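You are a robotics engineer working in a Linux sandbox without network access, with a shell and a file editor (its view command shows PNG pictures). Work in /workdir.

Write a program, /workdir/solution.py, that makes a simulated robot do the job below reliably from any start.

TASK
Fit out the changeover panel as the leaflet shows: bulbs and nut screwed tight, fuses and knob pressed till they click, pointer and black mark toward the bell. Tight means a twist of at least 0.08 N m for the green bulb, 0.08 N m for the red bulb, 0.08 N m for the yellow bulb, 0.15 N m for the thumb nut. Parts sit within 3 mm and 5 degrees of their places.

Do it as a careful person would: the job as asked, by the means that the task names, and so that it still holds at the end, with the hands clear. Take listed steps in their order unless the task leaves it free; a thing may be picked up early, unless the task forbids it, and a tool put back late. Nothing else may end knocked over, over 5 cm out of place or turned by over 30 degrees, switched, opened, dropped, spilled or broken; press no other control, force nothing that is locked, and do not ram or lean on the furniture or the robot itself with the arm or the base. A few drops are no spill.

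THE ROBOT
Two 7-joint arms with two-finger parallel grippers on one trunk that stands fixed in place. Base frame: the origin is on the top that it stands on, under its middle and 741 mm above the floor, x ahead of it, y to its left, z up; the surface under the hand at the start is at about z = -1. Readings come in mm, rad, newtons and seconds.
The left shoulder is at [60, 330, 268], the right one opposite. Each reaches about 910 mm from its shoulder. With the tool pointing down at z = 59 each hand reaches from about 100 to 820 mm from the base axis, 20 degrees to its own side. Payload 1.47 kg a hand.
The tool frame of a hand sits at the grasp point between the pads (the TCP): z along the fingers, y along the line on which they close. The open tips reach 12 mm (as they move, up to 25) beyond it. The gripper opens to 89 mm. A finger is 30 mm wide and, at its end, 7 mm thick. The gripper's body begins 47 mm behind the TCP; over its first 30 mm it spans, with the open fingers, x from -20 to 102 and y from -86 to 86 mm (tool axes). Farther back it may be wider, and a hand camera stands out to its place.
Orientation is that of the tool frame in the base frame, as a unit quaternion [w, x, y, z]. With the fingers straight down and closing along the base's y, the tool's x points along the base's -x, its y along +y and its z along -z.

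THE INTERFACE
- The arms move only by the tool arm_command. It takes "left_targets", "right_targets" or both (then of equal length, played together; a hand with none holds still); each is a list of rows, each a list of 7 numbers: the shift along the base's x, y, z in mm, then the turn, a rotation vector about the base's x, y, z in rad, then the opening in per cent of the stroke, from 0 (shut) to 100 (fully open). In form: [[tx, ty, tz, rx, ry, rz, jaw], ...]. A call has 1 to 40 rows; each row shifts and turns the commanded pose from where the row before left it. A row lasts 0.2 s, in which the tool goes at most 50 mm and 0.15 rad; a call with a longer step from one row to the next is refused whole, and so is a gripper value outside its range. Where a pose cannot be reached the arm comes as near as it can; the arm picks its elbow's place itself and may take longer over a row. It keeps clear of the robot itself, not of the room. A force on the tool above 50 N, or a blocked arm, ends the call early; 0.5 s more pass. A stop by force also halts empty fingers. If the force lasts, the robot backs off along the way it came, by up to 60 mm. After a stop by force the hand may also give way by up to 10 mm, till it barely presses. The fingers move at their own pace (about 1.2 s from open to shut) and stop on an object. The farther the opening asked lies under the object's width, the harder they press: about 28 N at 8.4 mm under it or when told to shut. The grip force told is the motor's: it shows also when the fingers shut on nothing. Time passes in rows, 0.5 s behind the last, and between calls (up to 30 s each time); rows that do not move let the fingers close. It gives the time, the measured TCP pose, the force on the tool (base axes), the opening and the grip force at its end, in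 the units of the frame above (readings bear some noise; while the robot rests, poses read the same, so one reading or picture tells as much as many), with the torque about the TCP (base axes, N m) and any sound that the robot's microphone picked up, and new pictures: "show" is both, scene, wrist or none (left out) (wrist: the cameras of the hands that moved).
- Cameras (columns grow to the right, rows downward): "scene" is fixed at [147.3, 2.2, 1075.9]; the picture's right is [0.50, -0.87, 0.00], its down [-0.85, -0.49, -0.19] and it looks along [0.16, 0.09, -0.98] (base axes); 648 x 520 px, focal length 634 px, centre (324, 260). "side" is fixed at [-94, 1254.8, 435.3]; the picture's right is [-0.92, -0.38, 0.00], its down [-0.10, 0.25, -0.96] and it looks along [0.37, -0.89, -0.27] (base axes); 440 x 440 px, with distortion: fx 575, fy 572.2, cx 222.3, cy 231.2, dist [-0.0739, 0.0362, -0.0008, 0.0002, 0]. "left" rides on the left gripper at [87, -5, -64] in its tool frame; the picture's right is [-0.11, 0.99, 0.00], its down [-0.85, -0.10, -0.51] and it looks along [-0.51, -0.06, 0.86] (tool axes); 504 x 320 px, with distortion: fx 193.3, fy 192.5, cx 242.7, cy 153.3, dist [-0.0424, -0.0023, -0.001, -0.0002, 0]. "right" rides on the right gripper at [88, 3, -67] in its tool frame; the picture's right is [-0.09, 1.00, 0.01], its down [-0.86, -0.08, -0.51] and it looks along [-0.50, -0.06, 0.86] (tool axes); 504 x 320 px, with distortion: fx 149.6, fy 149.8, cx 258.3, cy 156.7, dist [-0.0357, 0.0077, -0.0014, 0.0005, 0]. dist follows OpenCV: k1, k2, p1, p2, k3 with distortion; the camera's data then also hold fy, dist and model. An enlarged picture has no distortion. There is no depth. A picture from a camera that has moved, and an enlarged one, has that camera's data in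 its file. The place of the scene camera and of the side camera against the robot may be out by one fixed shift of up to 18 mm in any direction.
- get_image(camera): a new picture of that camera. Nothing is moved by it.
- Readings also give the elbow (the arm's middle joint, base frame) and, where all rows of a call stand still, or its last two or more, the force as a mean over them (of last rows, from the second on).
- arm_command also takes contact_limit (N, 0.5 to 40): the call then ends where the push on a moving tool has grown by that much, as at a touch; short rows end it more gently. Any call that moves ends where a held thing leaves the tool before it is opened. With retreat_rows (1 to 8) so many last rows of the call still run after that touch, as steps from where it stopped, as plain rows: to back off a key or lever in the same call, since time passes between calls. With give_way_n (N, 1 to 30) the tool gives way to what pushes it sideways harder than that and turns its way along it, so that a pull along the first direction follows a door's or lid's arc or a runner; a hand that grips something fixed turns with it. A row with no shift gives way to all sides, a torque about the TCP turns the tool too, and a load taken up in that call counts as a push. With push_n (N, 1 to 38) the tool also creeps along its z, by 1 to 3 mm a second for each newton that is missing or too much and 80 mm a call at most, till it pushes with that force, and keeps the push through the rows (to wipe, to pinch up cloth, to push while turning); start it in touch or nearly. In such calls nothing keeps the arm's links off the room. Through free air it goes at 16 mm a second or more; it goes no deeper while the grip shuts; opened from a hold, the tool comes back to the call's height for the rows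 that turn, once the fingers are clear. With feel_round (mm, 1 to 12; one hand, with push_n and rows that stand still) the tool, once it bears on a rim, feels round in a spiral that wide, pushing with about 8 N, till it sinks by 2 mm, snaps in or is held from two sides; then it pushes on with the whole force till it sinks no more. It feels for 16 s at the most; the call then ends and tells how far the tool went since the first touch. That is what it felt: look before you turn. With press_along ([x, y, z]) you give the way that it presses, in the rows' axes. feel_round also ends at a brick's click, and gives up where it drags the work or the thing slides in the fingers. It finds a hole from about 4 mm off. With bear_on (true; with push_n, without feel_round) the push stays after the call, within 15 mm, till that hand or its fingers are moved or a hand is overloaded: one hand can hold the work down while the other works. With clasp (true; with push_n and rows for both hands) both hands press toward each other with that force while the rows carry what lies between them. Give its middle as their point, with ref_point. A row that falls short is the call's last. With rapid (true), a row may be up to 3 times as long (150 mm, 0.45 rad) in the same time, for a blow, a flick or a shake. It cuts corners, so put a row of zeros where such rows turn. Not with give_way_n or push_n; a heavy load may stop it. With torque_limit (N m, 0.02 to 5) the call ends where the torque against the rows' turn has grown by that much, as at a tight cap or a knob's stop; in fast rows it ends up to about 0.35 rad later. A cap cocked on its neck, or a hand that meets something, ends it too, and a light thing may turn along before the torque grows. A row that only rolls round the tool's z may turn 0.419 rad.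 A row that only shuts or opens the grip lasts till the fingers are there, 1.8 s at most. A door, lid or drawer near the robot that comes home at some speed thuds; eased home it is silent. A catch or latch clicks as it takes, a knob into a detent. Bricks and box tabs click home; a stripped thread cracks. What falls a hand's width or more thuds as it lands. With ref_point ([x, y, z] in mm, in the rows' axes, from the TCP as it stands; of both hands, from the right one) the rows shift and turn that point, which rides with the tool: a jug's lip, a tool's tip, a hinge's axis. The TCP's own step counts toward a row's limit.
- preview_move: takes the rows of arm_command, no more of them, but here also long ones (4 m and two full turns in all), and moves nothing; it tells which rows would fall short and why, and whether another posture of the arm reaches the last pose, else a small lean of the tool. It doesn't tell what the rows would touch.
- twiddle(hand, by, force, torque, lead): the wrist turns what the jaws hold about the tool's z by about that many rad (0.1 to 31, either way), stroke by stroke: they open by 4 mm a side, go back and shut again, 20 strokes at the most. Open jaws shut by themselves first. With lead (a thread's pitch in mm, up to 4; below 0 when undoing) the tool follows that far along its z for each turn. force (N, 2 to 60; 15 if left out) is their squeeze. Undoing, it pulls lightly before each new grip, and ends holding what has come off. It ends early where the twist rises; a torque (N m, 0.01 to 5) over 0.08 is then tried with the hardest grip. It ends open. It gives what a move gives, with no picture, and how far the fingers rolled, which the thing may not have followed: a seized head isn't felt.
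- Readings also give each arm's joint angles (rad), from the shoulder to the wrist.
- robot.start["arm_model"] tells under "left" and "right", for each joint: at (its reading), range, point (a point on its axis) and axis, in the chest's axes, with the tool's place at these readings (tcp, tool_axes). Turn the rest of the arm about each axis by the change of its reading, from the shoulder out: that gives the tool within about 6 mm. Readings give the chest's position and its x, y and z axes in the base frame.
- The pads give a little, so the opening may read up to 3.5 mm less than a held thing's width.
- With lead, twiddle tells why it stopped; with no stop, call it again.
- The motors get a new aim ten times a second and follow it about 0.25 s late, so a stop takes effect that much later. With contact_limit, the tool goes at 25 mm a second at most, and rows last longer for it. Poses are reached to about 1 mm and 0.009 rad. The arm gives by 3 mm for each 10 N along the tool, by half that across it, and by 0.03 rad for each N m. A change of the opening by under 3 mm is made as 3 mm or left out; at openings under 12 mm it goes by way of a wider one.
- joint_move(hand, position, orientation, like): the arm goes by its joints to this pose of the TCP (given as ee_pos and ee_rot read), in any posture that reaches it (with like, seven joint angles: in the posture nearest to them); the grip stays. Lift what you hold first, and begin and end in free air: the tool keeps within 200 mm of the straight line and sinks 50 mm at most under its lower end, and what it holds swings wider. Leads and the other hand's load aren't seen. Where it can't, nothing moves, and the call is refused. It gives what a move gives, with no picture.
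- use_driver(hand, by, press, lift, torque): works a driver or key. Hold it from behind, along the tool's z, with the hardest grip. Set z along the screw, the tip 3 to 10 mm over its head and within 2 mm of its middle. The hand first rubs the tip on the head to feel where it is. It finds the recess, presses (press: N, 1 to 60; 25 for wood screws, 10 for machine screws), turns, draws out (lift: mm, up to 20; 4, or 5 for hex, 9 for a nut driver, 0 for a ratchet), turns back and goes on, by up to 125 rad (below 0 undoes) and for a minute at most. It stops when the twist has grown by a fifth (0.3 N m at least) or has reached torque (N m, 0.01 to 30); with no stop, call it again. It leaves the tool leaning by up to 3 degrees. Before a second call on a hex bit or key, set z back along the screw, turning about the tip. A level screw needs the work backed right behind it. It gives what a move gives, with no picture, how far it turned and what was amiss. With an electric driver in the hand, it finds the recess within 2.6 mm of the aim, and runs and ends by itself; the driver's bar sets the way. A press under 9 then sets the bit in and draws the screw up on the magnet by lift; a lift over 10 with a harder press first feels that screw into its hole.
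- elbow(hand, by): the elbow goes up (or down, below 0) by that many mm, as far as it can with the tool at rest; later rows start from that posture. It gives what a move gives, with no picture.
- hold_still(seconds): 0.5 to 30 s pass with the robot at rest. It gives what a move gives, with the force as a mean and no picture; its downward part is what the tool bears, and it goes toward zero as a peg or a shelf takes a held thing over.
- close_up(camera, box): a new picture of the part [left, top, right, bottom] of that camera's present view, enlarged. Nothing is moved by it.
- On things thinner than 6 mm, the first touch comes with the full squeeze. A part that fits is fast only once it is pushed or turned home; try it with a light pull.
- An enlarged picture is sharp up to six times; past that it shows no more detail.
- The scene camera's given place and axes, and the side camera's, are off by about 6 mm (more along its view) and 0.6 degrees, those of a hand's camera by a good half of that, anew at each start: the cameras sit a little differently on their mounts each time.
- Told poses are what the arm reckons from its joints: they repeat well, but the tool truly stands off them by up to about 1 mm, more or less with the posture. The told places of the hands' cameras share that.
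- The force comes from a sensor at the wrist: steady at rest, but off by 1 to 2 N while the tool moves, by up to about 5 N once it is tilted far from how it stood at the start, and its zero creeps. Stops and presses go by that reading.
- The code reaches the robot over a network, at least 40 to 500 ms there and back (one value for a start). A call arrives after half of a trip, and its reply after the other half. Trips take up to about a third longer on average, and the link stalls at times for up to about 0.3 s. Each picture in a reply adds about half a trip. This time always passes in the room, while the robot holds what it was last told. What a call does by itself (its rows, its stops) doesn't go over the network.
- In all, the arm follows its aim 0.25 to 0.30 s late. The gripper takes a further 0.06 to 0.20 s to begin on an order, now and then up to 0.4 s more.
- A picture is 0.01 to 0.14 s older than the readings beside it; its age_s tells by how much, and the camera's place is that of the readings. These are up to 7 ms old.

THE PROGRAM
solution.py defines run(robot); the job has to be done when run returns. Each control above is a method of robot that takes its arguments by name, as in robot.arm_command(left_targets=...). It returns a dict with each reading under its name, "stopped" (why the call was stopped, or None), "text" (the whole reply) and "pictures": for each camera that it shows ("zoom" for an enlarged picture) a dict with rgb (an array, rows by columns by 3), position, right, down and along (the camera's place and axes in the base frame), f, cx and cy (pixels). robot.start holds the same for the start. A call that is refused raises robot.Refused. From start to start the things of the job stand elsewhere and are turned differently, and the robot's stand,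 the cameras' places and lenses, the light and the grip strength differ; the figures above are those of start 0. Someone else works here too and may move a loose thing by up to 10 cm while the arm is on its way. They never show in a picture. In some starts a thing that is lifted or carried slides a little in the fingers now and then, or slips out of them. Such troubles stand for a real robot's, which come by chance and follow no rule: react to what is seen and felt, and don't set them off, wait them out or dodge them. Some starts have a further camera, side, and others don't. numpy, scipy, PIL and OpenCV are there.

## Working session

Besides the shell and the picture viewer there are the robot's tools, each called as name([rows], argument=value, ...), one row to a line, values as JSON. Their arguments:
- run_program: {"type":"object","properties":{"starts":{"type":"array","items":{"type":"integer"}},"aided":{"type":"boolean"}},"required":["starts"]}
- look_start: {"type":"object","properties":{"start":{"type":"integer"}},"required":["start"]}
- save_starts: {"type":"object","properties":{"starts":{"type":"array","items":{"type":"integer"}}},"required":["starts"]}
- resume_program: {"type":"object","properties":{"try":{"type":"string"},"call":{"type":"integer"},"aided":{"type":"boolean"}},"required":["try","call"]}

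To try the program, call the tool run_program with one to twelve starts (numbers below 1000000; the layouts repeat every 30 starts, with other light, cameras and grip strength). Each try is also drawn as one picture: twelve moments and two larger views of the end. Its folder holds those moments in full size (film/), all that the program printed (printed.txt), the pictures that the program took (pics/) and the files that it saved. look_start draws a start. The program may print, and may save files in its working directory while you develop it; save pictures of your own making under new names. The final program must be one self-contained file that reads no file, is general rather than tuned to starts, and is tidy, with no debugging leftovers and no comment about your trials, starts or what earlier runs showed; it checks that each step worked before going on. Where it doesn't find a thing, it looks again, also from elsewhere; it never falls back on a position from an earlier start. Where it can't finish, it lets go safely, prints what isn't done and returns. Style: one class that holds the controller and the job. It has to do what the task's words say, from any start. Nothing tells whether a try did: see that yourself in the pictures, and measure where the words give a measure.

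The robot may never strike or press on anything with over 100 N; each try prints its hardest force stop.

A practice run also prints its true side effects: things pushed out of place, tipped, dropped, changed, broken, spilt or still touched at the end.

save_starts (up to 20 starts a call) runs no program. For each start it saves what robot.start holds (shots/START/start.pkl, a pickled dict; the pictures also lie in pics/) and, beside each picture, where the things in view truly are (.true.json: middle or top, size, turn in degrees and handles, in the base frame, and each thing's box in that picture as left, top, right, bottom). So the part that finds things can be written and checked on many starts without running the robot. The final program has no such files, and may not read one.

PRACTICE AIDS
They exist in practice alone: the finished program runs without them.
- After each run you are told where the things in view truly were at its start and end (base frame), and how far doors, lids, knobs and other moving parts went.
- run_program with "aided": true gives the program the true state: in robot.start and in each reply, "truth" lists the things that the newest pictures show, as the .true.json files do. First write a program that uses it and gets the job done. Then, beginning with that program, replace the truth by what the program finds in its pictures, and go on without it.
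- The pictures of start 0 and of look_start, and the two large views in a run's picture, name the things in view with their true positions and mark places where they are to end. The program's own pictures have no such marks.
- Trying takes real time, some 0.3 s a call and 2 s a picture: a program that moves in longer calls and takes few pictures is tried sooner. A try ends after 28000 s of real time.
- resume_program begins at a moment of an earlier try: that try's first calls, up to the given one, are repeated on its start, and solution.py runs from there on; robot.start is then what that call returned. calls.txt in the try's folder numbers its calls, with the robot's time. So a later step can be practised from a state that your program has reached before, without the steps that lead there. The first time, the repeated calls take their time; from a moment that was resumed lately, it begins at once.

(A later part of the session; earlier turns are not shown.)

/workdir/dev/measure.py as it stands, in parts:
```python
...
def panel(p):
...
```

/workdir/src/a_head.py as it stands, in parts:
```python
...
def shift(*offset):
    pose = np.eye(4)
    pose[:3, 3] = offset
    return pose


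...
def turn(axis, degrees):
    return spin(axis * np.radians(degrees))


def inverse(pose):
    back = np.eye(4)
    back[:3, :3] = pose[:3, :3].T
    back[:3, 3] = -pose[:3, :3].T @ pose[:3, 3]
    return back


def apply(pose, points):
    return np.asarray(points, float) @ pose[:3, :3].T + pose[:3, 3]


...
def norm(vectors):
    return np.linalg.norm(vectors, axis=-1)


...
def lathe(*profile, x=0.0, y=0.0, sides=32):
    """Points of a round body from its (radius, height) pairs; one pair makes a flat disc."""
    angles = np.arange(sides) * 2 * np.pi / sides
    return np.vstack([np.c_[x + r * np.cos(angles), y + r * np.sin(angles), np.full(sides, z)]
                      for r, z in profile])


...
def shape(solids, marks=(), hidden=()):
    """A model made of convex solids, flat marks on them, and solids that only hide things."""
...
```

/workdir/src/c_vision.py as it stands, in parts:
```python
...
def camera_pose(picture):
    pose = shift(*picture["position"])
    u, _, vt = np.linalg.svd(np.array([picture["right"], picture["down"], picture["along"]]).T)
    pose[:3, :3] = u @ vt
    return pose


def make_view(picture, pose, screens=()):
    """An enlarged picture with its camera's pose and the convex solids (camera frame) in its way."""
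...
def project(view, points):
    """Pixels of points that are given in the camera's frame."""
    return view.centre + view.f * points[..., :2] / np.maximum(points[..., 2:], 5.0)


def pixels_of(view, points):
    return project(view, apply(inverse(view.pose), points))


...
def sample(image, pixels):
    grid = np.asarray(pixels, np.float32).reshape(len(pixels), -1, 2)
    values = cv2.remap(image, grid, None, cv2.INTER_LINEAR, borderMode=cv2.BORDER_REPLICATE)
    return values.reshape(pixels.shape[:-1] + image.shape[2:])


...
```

View /workdir/pics/a.png

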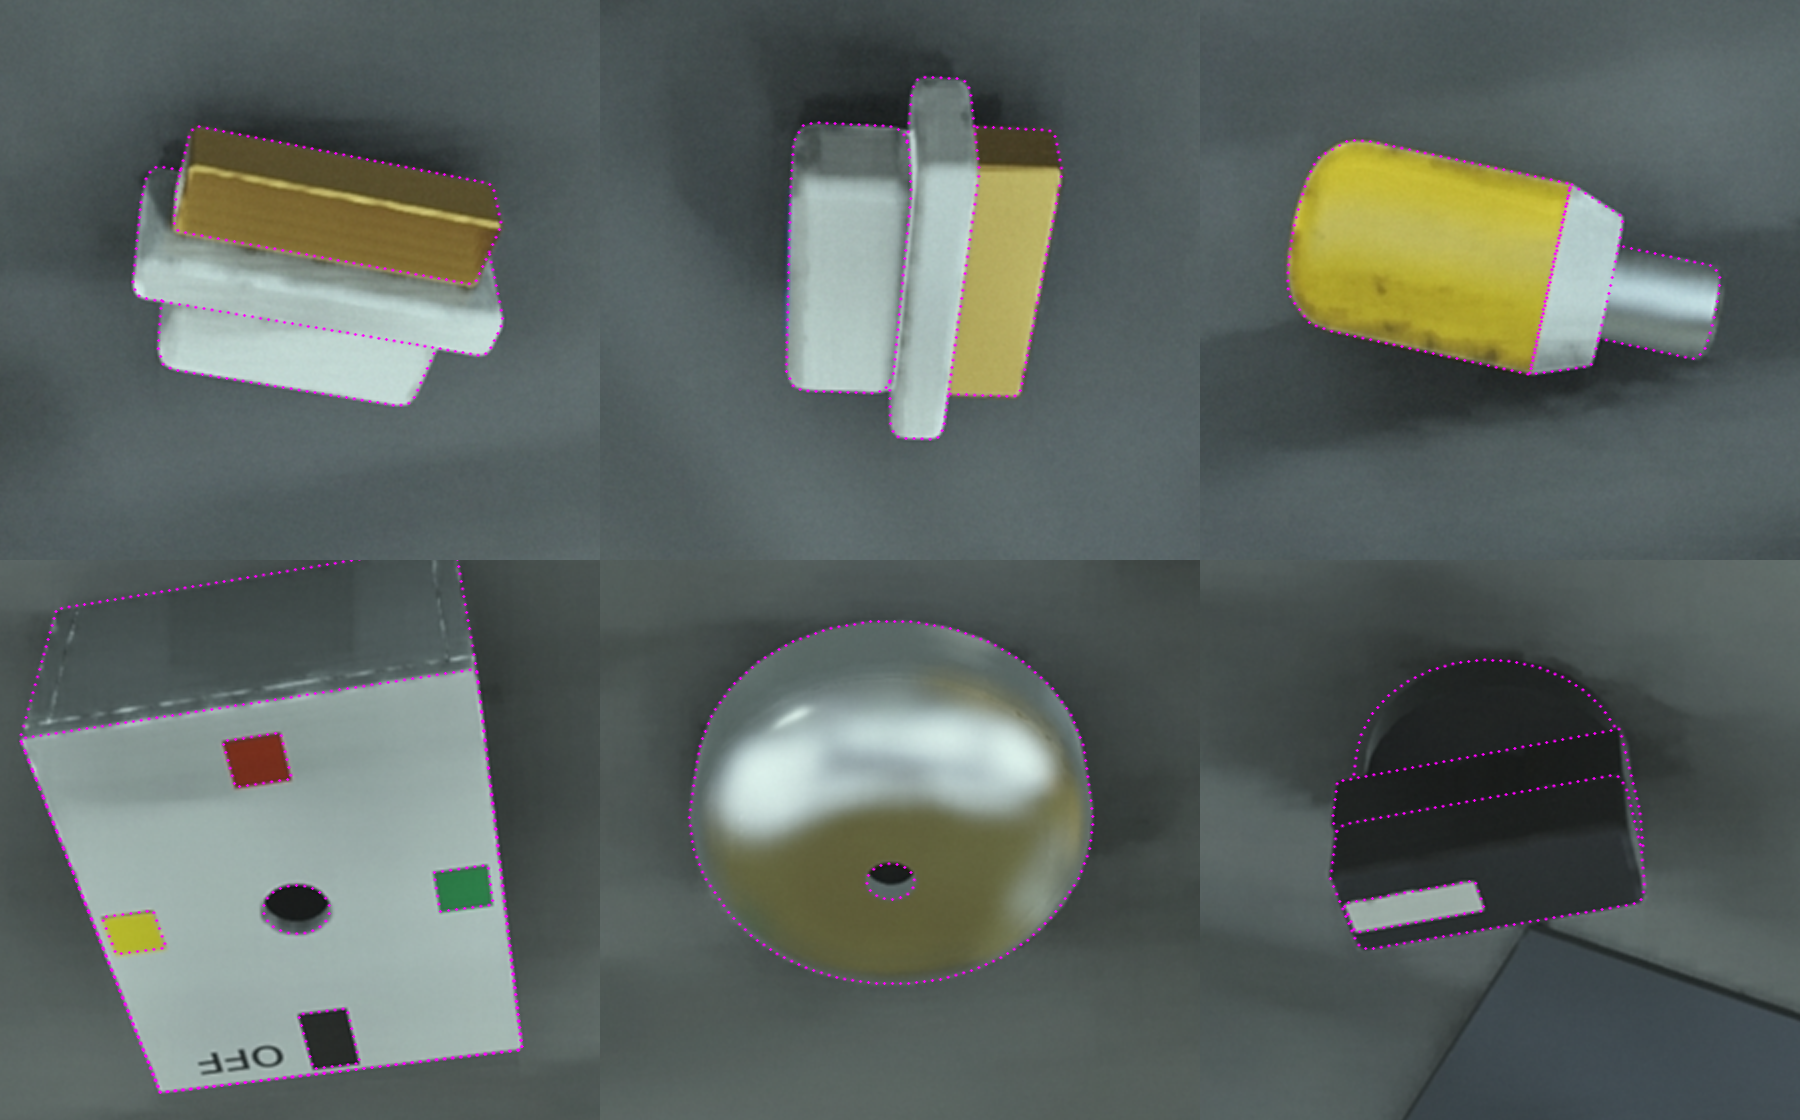

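```bash
cd /workdir
cat > src/b_kit.py <<'E'

# ---------------------------------------------------------------- the kit

# The panel's frame: origin under its middle, y from the fuses toward the lamps and the bell.
COLUMNS = {"green": -124.8, "red": -57.8, "yellow": 9.2}
BOARD_TOP, BASE_TOP, SOCKET_TOP, COVER_TOP, SHOULDER_TOP, STUD_TOP = 22, 42, 49, 52, 52, 65
BASE_Y, SOCKET_Y = -50, 70
SWITCH, POST = {"x": 108, "y": -50}, {"x": 108, "y": 64}


def panel_shape():
    solids = [box(330, 220, 0, BOARD_TOP, rounding=2),
              box(46.4, 58.4, BOARD_TOP - 2, 48, rounding=1.5, **SWITCH),
              lathe((3, 48), (3, 63.6), (1.9, STUD_TOP), sides=16, **SWITCH),
              lathe((17, BOARD_TOP), (17, 40), **POST),
              lathe((7, 40), (7, SHOULDER_TOP), **POST),
              lathe((2.9, SHOULDER_TOP), (2.9, 63.6), (1.9, STUD_TOP), sides=16, **POST)]
    marks = [lathe((17, 40), **POST), lathe((7, SHOULDER_TOP), **POST)]
    marks += [lathe((3, 48.2), x=SWITCH["x"] + dx, y=SWITCH["y"] + dy, sides=16)
              for dx in (-14, 0, 14) for dy in (-20, 20)]
    for x in COLUMNS.values():
        socket = {"x": x, "y": SOCKET_Y}
        solids += [lathe((22, BOARD_TOP), (22, 26), (14.5, 31), **socket),
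                   lathe((14, 31), (14, SOCKET_TOP), **socket),
                   box(32, 72, BOARD_TOP, BASE_TOP - 0.2, x, BASE_Y)]
        marks += [lathe((22, 26), **socket), lathe((14, SOCKET_TOP), **socket),
                  lathe((8, SOCKET_TOP), **socket),
                  box(32, 72, BASE_TOP - 0.2, BASE_TOP - 0.2, x, BASE_Y),
                  box(10.6, 44.4, BASE_TOP - 0.2, BASE_TOP - 0.2, x, BASE_Y)]
        marks += [lathe((2.5, BASE_TOP + 0.2), x=x, y=BASE_Y + dy, sides=16) for dy in (-31, 31)]
    return shape(solids, marks)


# Each part's frame: origin under its middle and z up, as it sits on the panel.
SHAPES = {
    "panel": panel_shape(),
    "bulb block": shape([box(45, 200, 0, 24)],
                        [box(45, 200, 24, 24), *(lathe((7.4, 24), y=y) for y in (-68, 0, 68))]),
    "grooved block": shape([box(44, 210, 0, 19)], [box(16.5, 210, 19, 19, x) for x in (-13.75, 13.75)]),
    "fuse": shape([box(10, 44, 0, 12, rounding=1), box(22, 52, 12, 20, rounding=1.8),
                   box(16.2, 40, 20, 36, rounding=2.8)]),
    "cover": shape([box(54, 66, 0, 30)],
                   [box(54, 66, 30, 30), lathe((4.4, 30)), box(7, 12, 30.2, 30.2, 0, 25.6),
                    *(box(7, 7, 30.2, 30.2, x, y) for x, y in ((22, 0), (-22, 0), (0, -25)))]),
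    "knob": shape([lathe((15.1, 0), (15.1, 5)), box(12, 32, 4, 21.2, rounding=1.2)],
                  [box(4.2, 14.2, 21.4, 21.4, 0, 8)]),
    "gong": shape([lathe((28.1, 0), (28, 10), (25.8, 14), (18, 17.3), (10, 19.2), (3.2, 20), sides=48)],
                  [lathe((3.2, 20))]),
    "nut": shape([lathe((11.4, 0), (11.4, 14))], [lathe((11.4, 14)), lathe((3.1, 14)), lathe((3.1, 0))]),
    "bulb": shape([lathe((5.9, 0), (6.9, 1), (6.9, 15.2)), lathe((11, 15.2), (14.1, 23.4)),
                   lathe((14.1, 23.4), (14.1, 53), (13.6, 56), (10.8, 59.5), (5.6, 60.7))]),
}

E
cat > src/d_arm.py <<'E'

# ---------------------------------------------------------------- arms and hands

STROKE = 88.8
# Balls that fill the links: (joints before the link, x, y, z from the shoulder at zero angles, radius).
LINK_BALLS = np.array([
    (0, 0, 0, -230, 50), (0, 0, 0, -175, 48), (0, 0, 0, -120, 48), (1, 0, 0, -60, 50),
    (1, 0, 0, 0, 52), (1, 0, 40, 0, 50),
    (2, 0, 80, 0, 50), (2, 0, 80, 55, 45), (2, 0, 50, 110, 48), (2, 0, 0, 135, 48), (2, 0, 0, 185, 46),
    (3, 15, 0, 240, 48), (3, 52, 0, 293, 50), (3, 52, -35, 293, 46),
    (4, 52, -68, 293, 44), (4, 90, -68, 255, 40), (4, 125, -40, 205, 44), (4, 130, 0, 170, 44),
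    (4, 130, 0, 120, 42),
    (5, 130, 0, 70, 42), (5, 130, 25, 25, 42), (5, 130, 55, -10, 36), (5, 130, 55, -50, 42),
    (6, 130, 0, -50, 44), (6, 168, 0, -45, 44), (6, 206, 0, -25, 44), (6, 206, 0, -75, 44),
    (6, 206, 0, -120, 44)], float)


def tip_reach(opening):
    """How far the fingertips stand beyond the TCP; their links swing them forward as they shut."""
    return np.sqrt(55.0 ** 2 - (35.5 - (STROKE - opening) / 2) ** 2) - 30.0


def make_arm(model, chest):
    """An arm's joint axes and tool pose at zero angles, in the base frame."""
    tool = shift(*model["tcp"])
    tool[:3, :3] = Rotation.from_matrix(np.transpose(model["tool_axes"])).as_matrix()
    axes = np.array(model["axis"]) @ chest[:3, :3].T
    arm = SimpleNamespace(axes=axes / norm(axes)[:, None], points=apply(chest, model["point"]),
                          tool=chest @ tool, limits=np.array(model["range"]).T)
    links = link_poses(arm, -np.array([model["at"]]))[0]
    arm.axes = np.einsum("kij,kj->ki", links[:7, :3, :3], arm.axes)
    arm.points = np.array([apply(link, point) for link, point in zip(links, arm.points)])
    arm.tool = links[7] @ arm.tool
    return arm


def link_poses(arm, angles):
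    """For each row of joint angles, how each of the eight links has moved from zero angles."""
    poses = np.tile(np.eye(4), (len(angles), 8, 1, 1))
    for joint, (axis, point) in enumerate(zip(arm.axes, arm.points)):
        cross = np.cross(np.eye(3), axis)
        angle = angles[:, joint, None, None]
        move = poses[:, 0].copy()
        move[:, :3, :3] += np.sin(angle) * cross + (1 - np.cos(angle)) * (cross @ cross)
        move[:, :3, 3] = point - move[:, :3, :3] @ point
        poses[:, joint + 1] = poses[:, joint] @ move
    return poses


def tool_poses(arm, angles):
    return link_poses(arm, np.atleast_2d(angles))[:, 7] @ arm.tool


def link_centres(arm, angles):
    links = link_poses(arm, np.atleast_2d(angles))[:, LINK_BALLS[:, 0].astype(int)]
    return np.einsum("nbij,bj->nbi", links[..., :3, :3], LINK_BALLS[:, 1:4] + arm.points[1]) + links[..., :3, 3]

E
cat > build.sh <<'E'
#!/bin/bash
cd /workdir; cat src/*.py "$@" > solution.py; python3 -m py_compile solution.py
E
chmod +x build.sh
cat > dev/lib.py <<'E'
import glob,pickle,json,time,sys
from PIL import Image
for _f in sorted(glob.glob('/workdir/src/*.py')): exec(compile(open(_f).read(),_f,'exec'))
np.set_printoptions(precision=2,suppress=True,linewidth=200)
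def shot(s): return pickle.load(open(f'/workdir/shots/{s}/start.pkl','rb'))
def truth(s):
    T={}
    for f in glob.glob(f'/workdir/shots/{s}/pics/*.true.json'):
        for t in json.load(open(f))['things']: T[(t['name'],tuple(t['centre']))]=t
    return list(T.values())
def dots(im,px,col=(255,0,255),k=1,r=12):
    for p in px: cv2.circle(im,tuple(int(round(16*(k*a+(k-1)/2))) for a in p),r,col,-1,cv2.LINE_AA,4)
    return im
def montage(ims,cols,out):
    ims=list(ims)
    while len(ims)%cols: ims.append(np.zeros_like(ims[0]))
    Image.fromarray(np.vstack([np.hstack(ims[i:i+cols]) for i in range(0,len(ims),cols)])).save(out)
E
cat > dev/balls.py <<'E'
exec(open('dev/lib.py').read())
ims=[]
for s,c in [(6,'side'),(2,'side'),(7,'side'),(3,'scene'),(6,'scene'),(13,'side')]:
    d=shot(s); p=d['pictures'][c]; v=make_view(p,camera_pose(p)); k=640/p['rgb'].shape[0]
    im=cv2.resize(p['rgb'],None,fx=k,fy=k,interpolation=cv2.INTER_CUBIC)
    for h in('left','right'):
        arm=make_arm(d['arm_model'][h],shift(*d['chest position']))
        if s==2: print(arm)
        C=apply(inverse(v.pose),link_centres(arm,np.array(d[h+'_joint angles']))[0])
        for cc,b in zip(C,LINK_BALLS):
            u=project(v,cc)*k; cv2.circle(im,(int(u[0]),int(u[1])),int(k*v.f*b[4]/max(cc[2],50)),[(255,0,0),(0,160,0),(0,0,255)][int(b[0])%3],1,cv2.LINE_AA)
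    ims.append(im[:,:640])
montage(ims,3,'pics/a.png')
E
python3 dev/balls.py
```

```text
namespace(axes=array([[ 0.,  0., -1.],
       [-0.,  1.,  0.],
       [ 0.,  0., -1.],
       [-0.,  1., -0.],
       [-0., -0., -1.],
       [-0.,  1., -0.],
       [-0., -0., -1.]]), points=array([[  60.  ,  330.1 ,  268.1 ],
       [  60.  ,  330.1 ,  268.1 ],
       [  60.03,  330.07,  561.12],
       [ 112.49,  330.12,  561.15],
       [  35.05,  330.08,  903.69],
       [  35.05,  330.08,  903.69],
       [ -40.92,  330.09, 1000.64]]), tool=array([[  -1.  ,    0.  ,    0.  ,  -40.87],
       [  -0.  ,   -1.  ,    0.  ,  330.07],
       [   0.  ,    0.  ,    1.  , 1150.44],
       [   0.  ,    0.  ,    0.  ,    1.  ]]), limits=array([[-3.05, -2.02, -3.05, -0.05, -3.05, -1.66, -3.05],
       [ 3.05,  2.06,  3.05,  3.16,  3.05,  3.11,  3.05]]))
namespace(axes=array([[ 0.,  0.,  1.],
       [ 0.,  1.,  0.],
       [-0., -0.,  1.],
       [ 0.,  1.,  0.],
       [-0., -0.,  1.],
       [ 0.,  1.,  0.],
       [-0., -0.,  1.]]), points=array([[  60.  , -329.9 ,  268.1 ],
       [  60.  , -329.9 ,  268.1 ],
       [  60.07, -329.91,  561.1 ],
       [ 112.52, -329.91,  561.12],
       [  35.04, -329.94,  903.6 ],
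       [  35.04, -329.94,  903.6 ],
       [ -40.95, -329.98, 1000.56]]), tool=array([[  -1.  ,   -0.  ,   -0.  ,  -40.97],
       [   0.  ,   -1.  ,   -0.  , -329.99],
       [  -0.  ,   -0.  ,    1.  , 1150.36],
       [   0.  ,    0.  ,    0.  ,    1.  ]]), limits=array([[-3.05, -2.02, -3.05, -0.05, -3.05, -1.66, -3.05],
       [ 3.05,  2.06,  3.05,  3.16,  3.05,  3.11,  3.05]]))
```

View /workdir/pics/a.png

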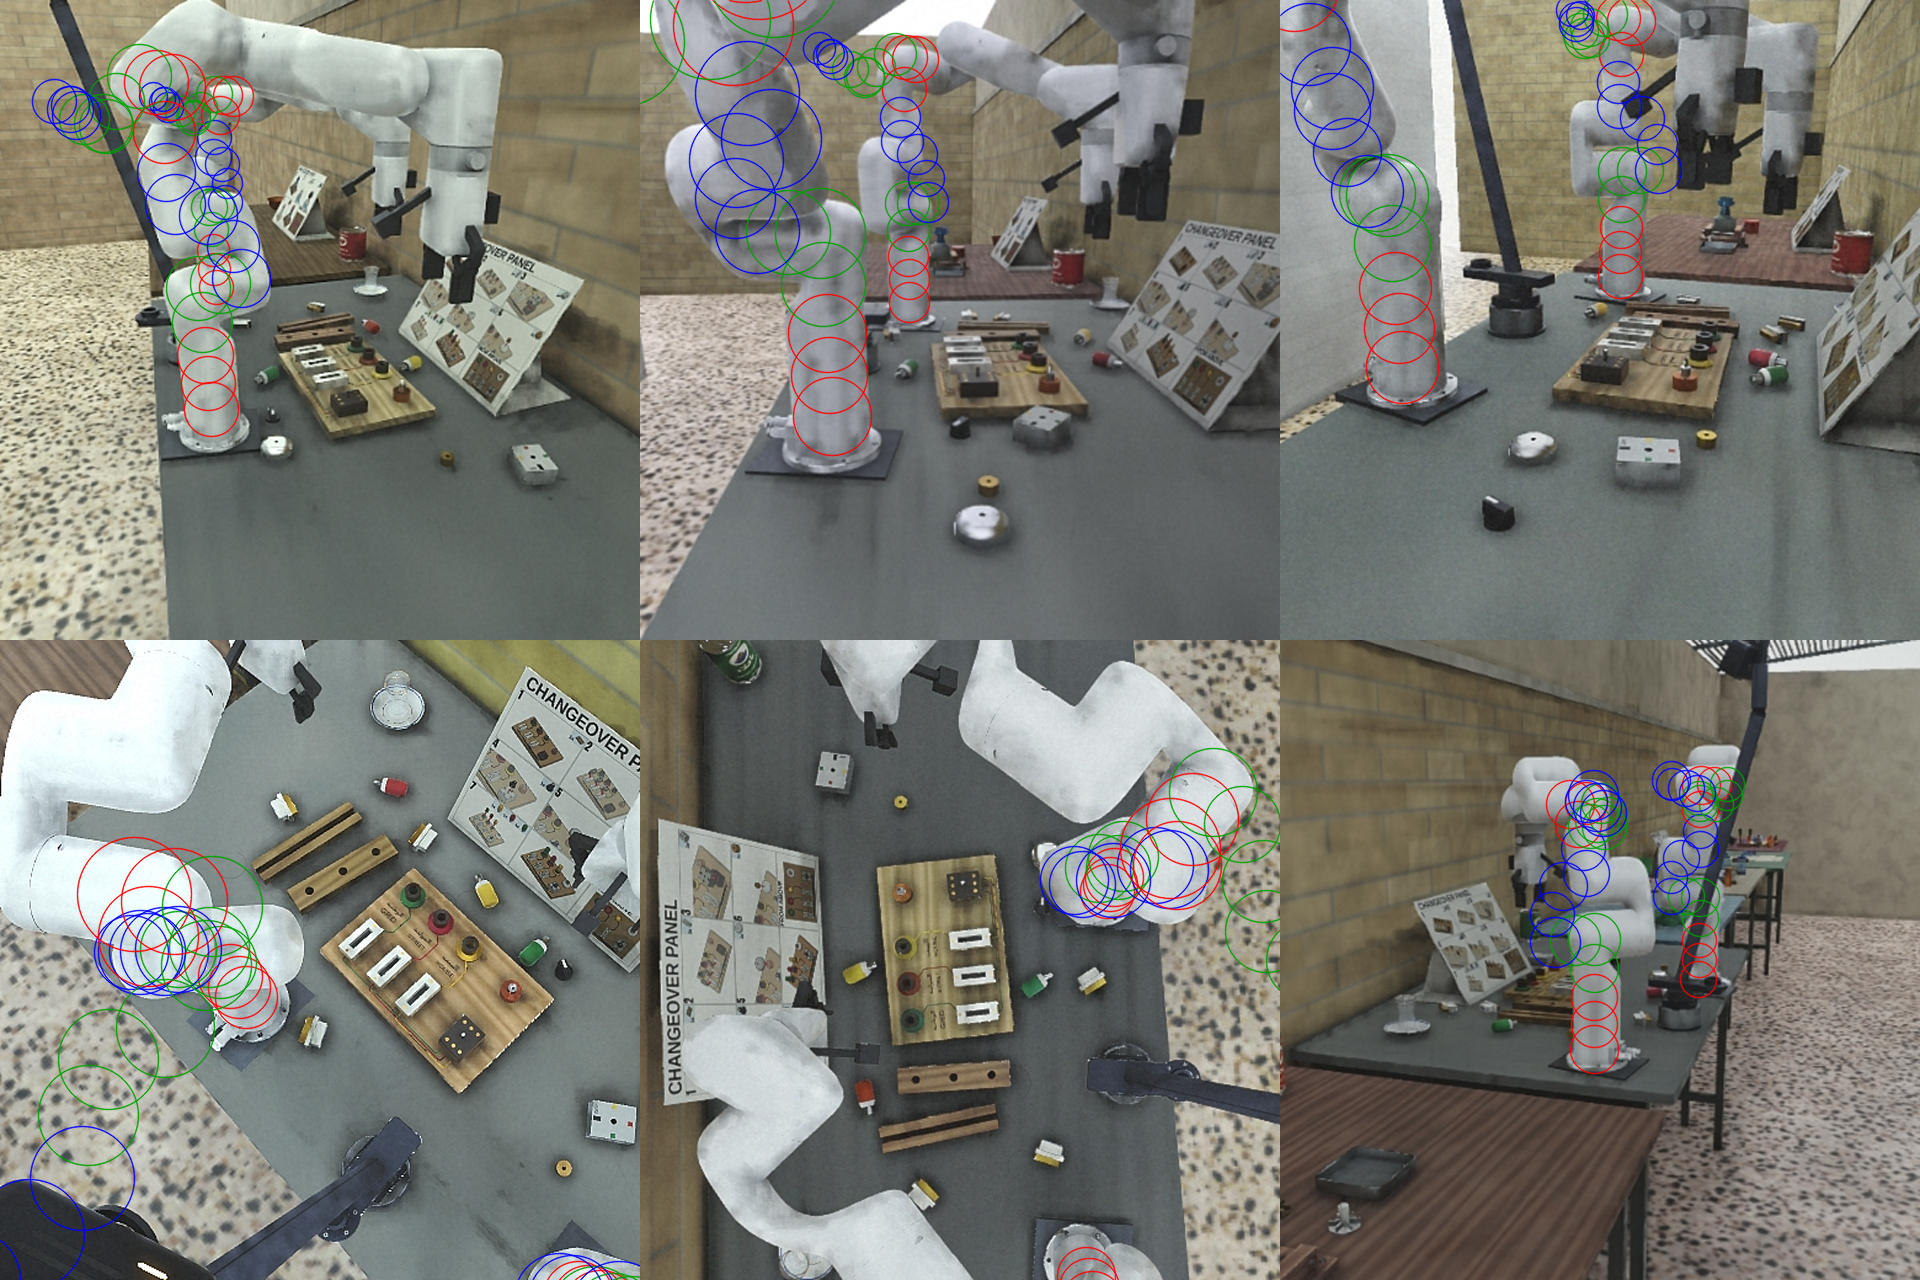

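```bash
cd /workdir; python3 - <<'E'
s=open('src/d_arm.py').read()
a=s.index("    (4, 52, -68"); b=s.index("def tip_reach")
s=s[:a]+'''    (4, 52, -80, 293, 46), (4, 20, -85, 330, 42), (4, -20, -70, 370, 44), (4, -25, -10, 395, 48),
    (4, -25, 0, 440, 44),
    (5, -25, 5, 490, 46), (5, -25, 45, 535, 46), (5, -25, 75, 585, 40), (5, -25, 70, 635, 44),
    (6, -25, 10, 635, 44), (6, -63, 0, 630, 44), (6, -101, 0, 605, 46), (6, -101, 0, 655, 44),
    (6, -101, 0, 705, 44)], float)


'''+s[b:]
s=s.replace("# Balls that fill the links: (joints before the link, x, y, z from the shoulder at zero angles, radius).","# Balls that fill the right arm's links, which the left arm mirrors:\n# (joints before the link, x, y, z from the shoulder at zero angles, radius).")
s=s.replace("    arm.tool = links[7] @ arm.tool\n","    arm.tool = links[7] @ arm.tool\n    arm.shoulder = arm.points[1]\n    arm.side = np.sign(arm.shoulder[1])\n    arm.balls = arm.shoulder + LINK_BALLS[:, 1:4] * [1, -arm.side, 1]\n")
s=s.replace("LINK_BALLS[:, 1:4] + arm.points[1])","arm.balls)")
open('src/d_arm.py','w').write(s)
E
sed -i "s/        if s==2: print(arm)//; s/\[(6,'side'),(2,'side'),(7,'side'),(3,'scene'),(6,'scene'),(13,'side')\]/[(6,'side'),(13,'scene'),(6,'scene')]/; s/im\[:,:640\]/im[:,:660]/" dev/balls.py; python3 dev/balls.py
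```

```text
(no output)
```

View /workdir/pics/a.png

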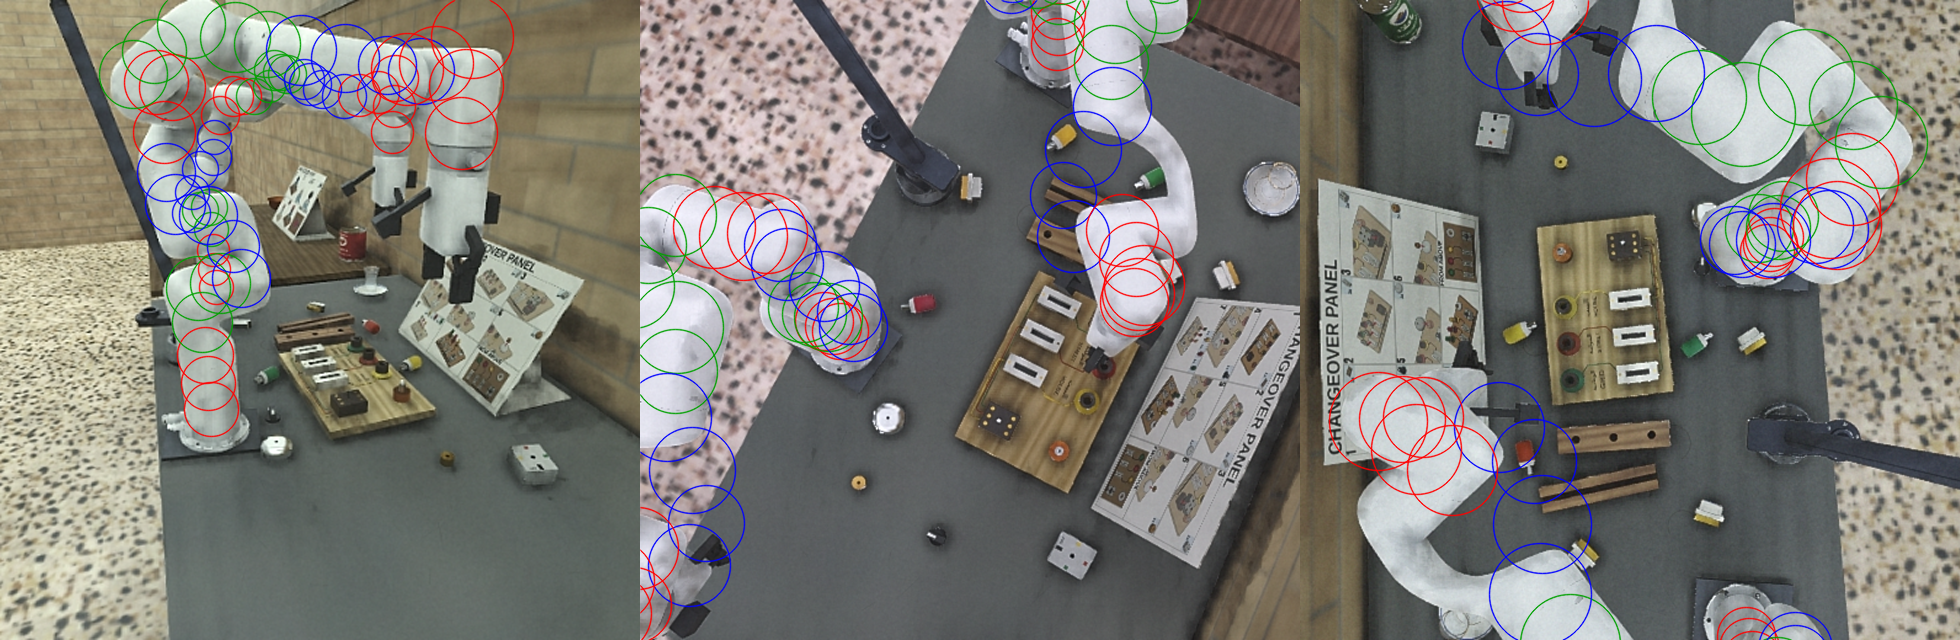

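```bash
cd /workdir; python3 - <<'E'
s=open('src/d_arm.py').read()
a=s.index("    (4, 52, -80"); b=s.index("def tip_reach")
s=s[:a]+'''    (4, 52, -75, 293, 44), (4, 20, -80, 330, 40), (4, -20, -65, 370, 46), (4, -25, 0, 385, 48),
    (4, -25, 0, 435, 44),
    (5, -25, -5, 485, 46), (5, -25, -50, 530, 38), (5, -25, -68, 585, 36), (5, -25, -62, 635, 42),
    (6, -25, -15, 635, 44), (6, -25, 30, 635, 44), (6, -63, 0, 635, 44), (6, -101, 0, 625, 46),
    (6, -101, 0, 665, 44), (6, -101, 0, 710, 44)], float)


'''+s[b:]
open('src/d_arm.py','w').write(s)
E
cat > dev/t.py <<'E'
exec(open('dev/lib.py').read())
def hit(s,c,u,v,ax,val):
    p=shot(s)['pictures'][c]; d=p['along']+p['right']*(u-p['cx'])/p['f']+p['down']*(v-p['cy'])/p['f']
    return p['position']+d*(val-p['position'][ax])/d[ax]
for a in [(7,'side',189,189),(7,'side',127,182),(7,'side',160,180),(7,'side',120,0),(7,'side',182,222),(13,'side',328,48),(13,'side',315,14),(13,'side',305,22),(3,'side',243,165),(3,'side',305,155)]: print(a,hit(*a,1,0))
for a in [(13,'scene',256,149),(6,'scene',364,354),(7,'scene',276,409),(7,'scene',308,409)]: print(a,hit(*a,2,92))
for a in [(7,'scene',262,455),(7,'scene',321,455),(7,'scene',448,380),(7,'scene',444,480),(7,'scene',152,362)]: print(a,hit(*a,2,10))
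for a in [(15,'scene',440,385),(15,'scene',460,470),(16,'scene',90,415)]: print(a,hit(*a,1,0))
# leaflet in ortho
ims=[]
for s in (4,8,13,6):
    d=shot(s); p=d['pictures']['scene']; v=make_view(p,camera_pose(p)); t=[t for t in truth(s) if t['name']=='leaflet'][0]
    T=shift(*t['centre'][:2],t['foot_top_z'][0])@turn(Z,t['yaw'])@shift(0,-96,0)@turn(X,62)
    gx,gy=np.meshgrid(np.arange(-240,240),np.arange(330,-30,-1)); P=apply(T,np.stack([gx,gy,0*gx],-1))
    ims.append(sample(v.rgb,pixels_of(v,P)).astype(np.uint8))
montage(ims,2,'pics/a.png')
E
python3 dev/t.py
```

```text
(7, 'side', 189, 189) [ 95.54   0.   108.93]
(7, 'side', 127, 182) [-107.57    0.    106.49]
(7, 'side', 160, 180) [  5.52  -0.   123.22]
(7, 'side', 120, 0) [-98.51   0.   560.67]
(7, 'side', 182, 222) [72.53  0.   18.14]
(13, 'side', 328, 48) [-159.77    0.    723.38]
(13, 'side', 315, 14) [-114.92    0.    824.76]
(13, 'side', 305, 22) [-84.06   0.   803.21]
(3, 'side', 243, 165) [81.96  0.   88.05]
(3, 'side', 305, 155) [-97.77   0.    95.22]
(13, 'scene', 256, 149) [77.18 -8.62 92.  ]
(6, 'scene', 364, 354) [81.86 -5.85 92.  ]
(7, 'scene', 276, 409) [72.6  35.95 92.  ]
(7, 'scene', 308, 409) [ 75.39 -15.76  92.  ]
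(7, 'scene', 262, 455) [-2.53 60.77 10.  ]
(7, 'scene', 321, 455) [  2.93 -40.44  10.  ]
(7, 'scene', 448, 380) [ 141.54 -259.15   10.  ]
(7, 'scene', 444, 480) [ -26.02 -251.26   10.  ]
(7, 'scene', 152, 362) [144.71 271.31  10.  ]
(15, 'scene', 440, 385) [-76.09   0.   801.98]
(15, 'scene', 460, 470) [-148.86    0.    752.51]
(16, 'scene', 90, 415) [-94.75   0.   749.27]
```

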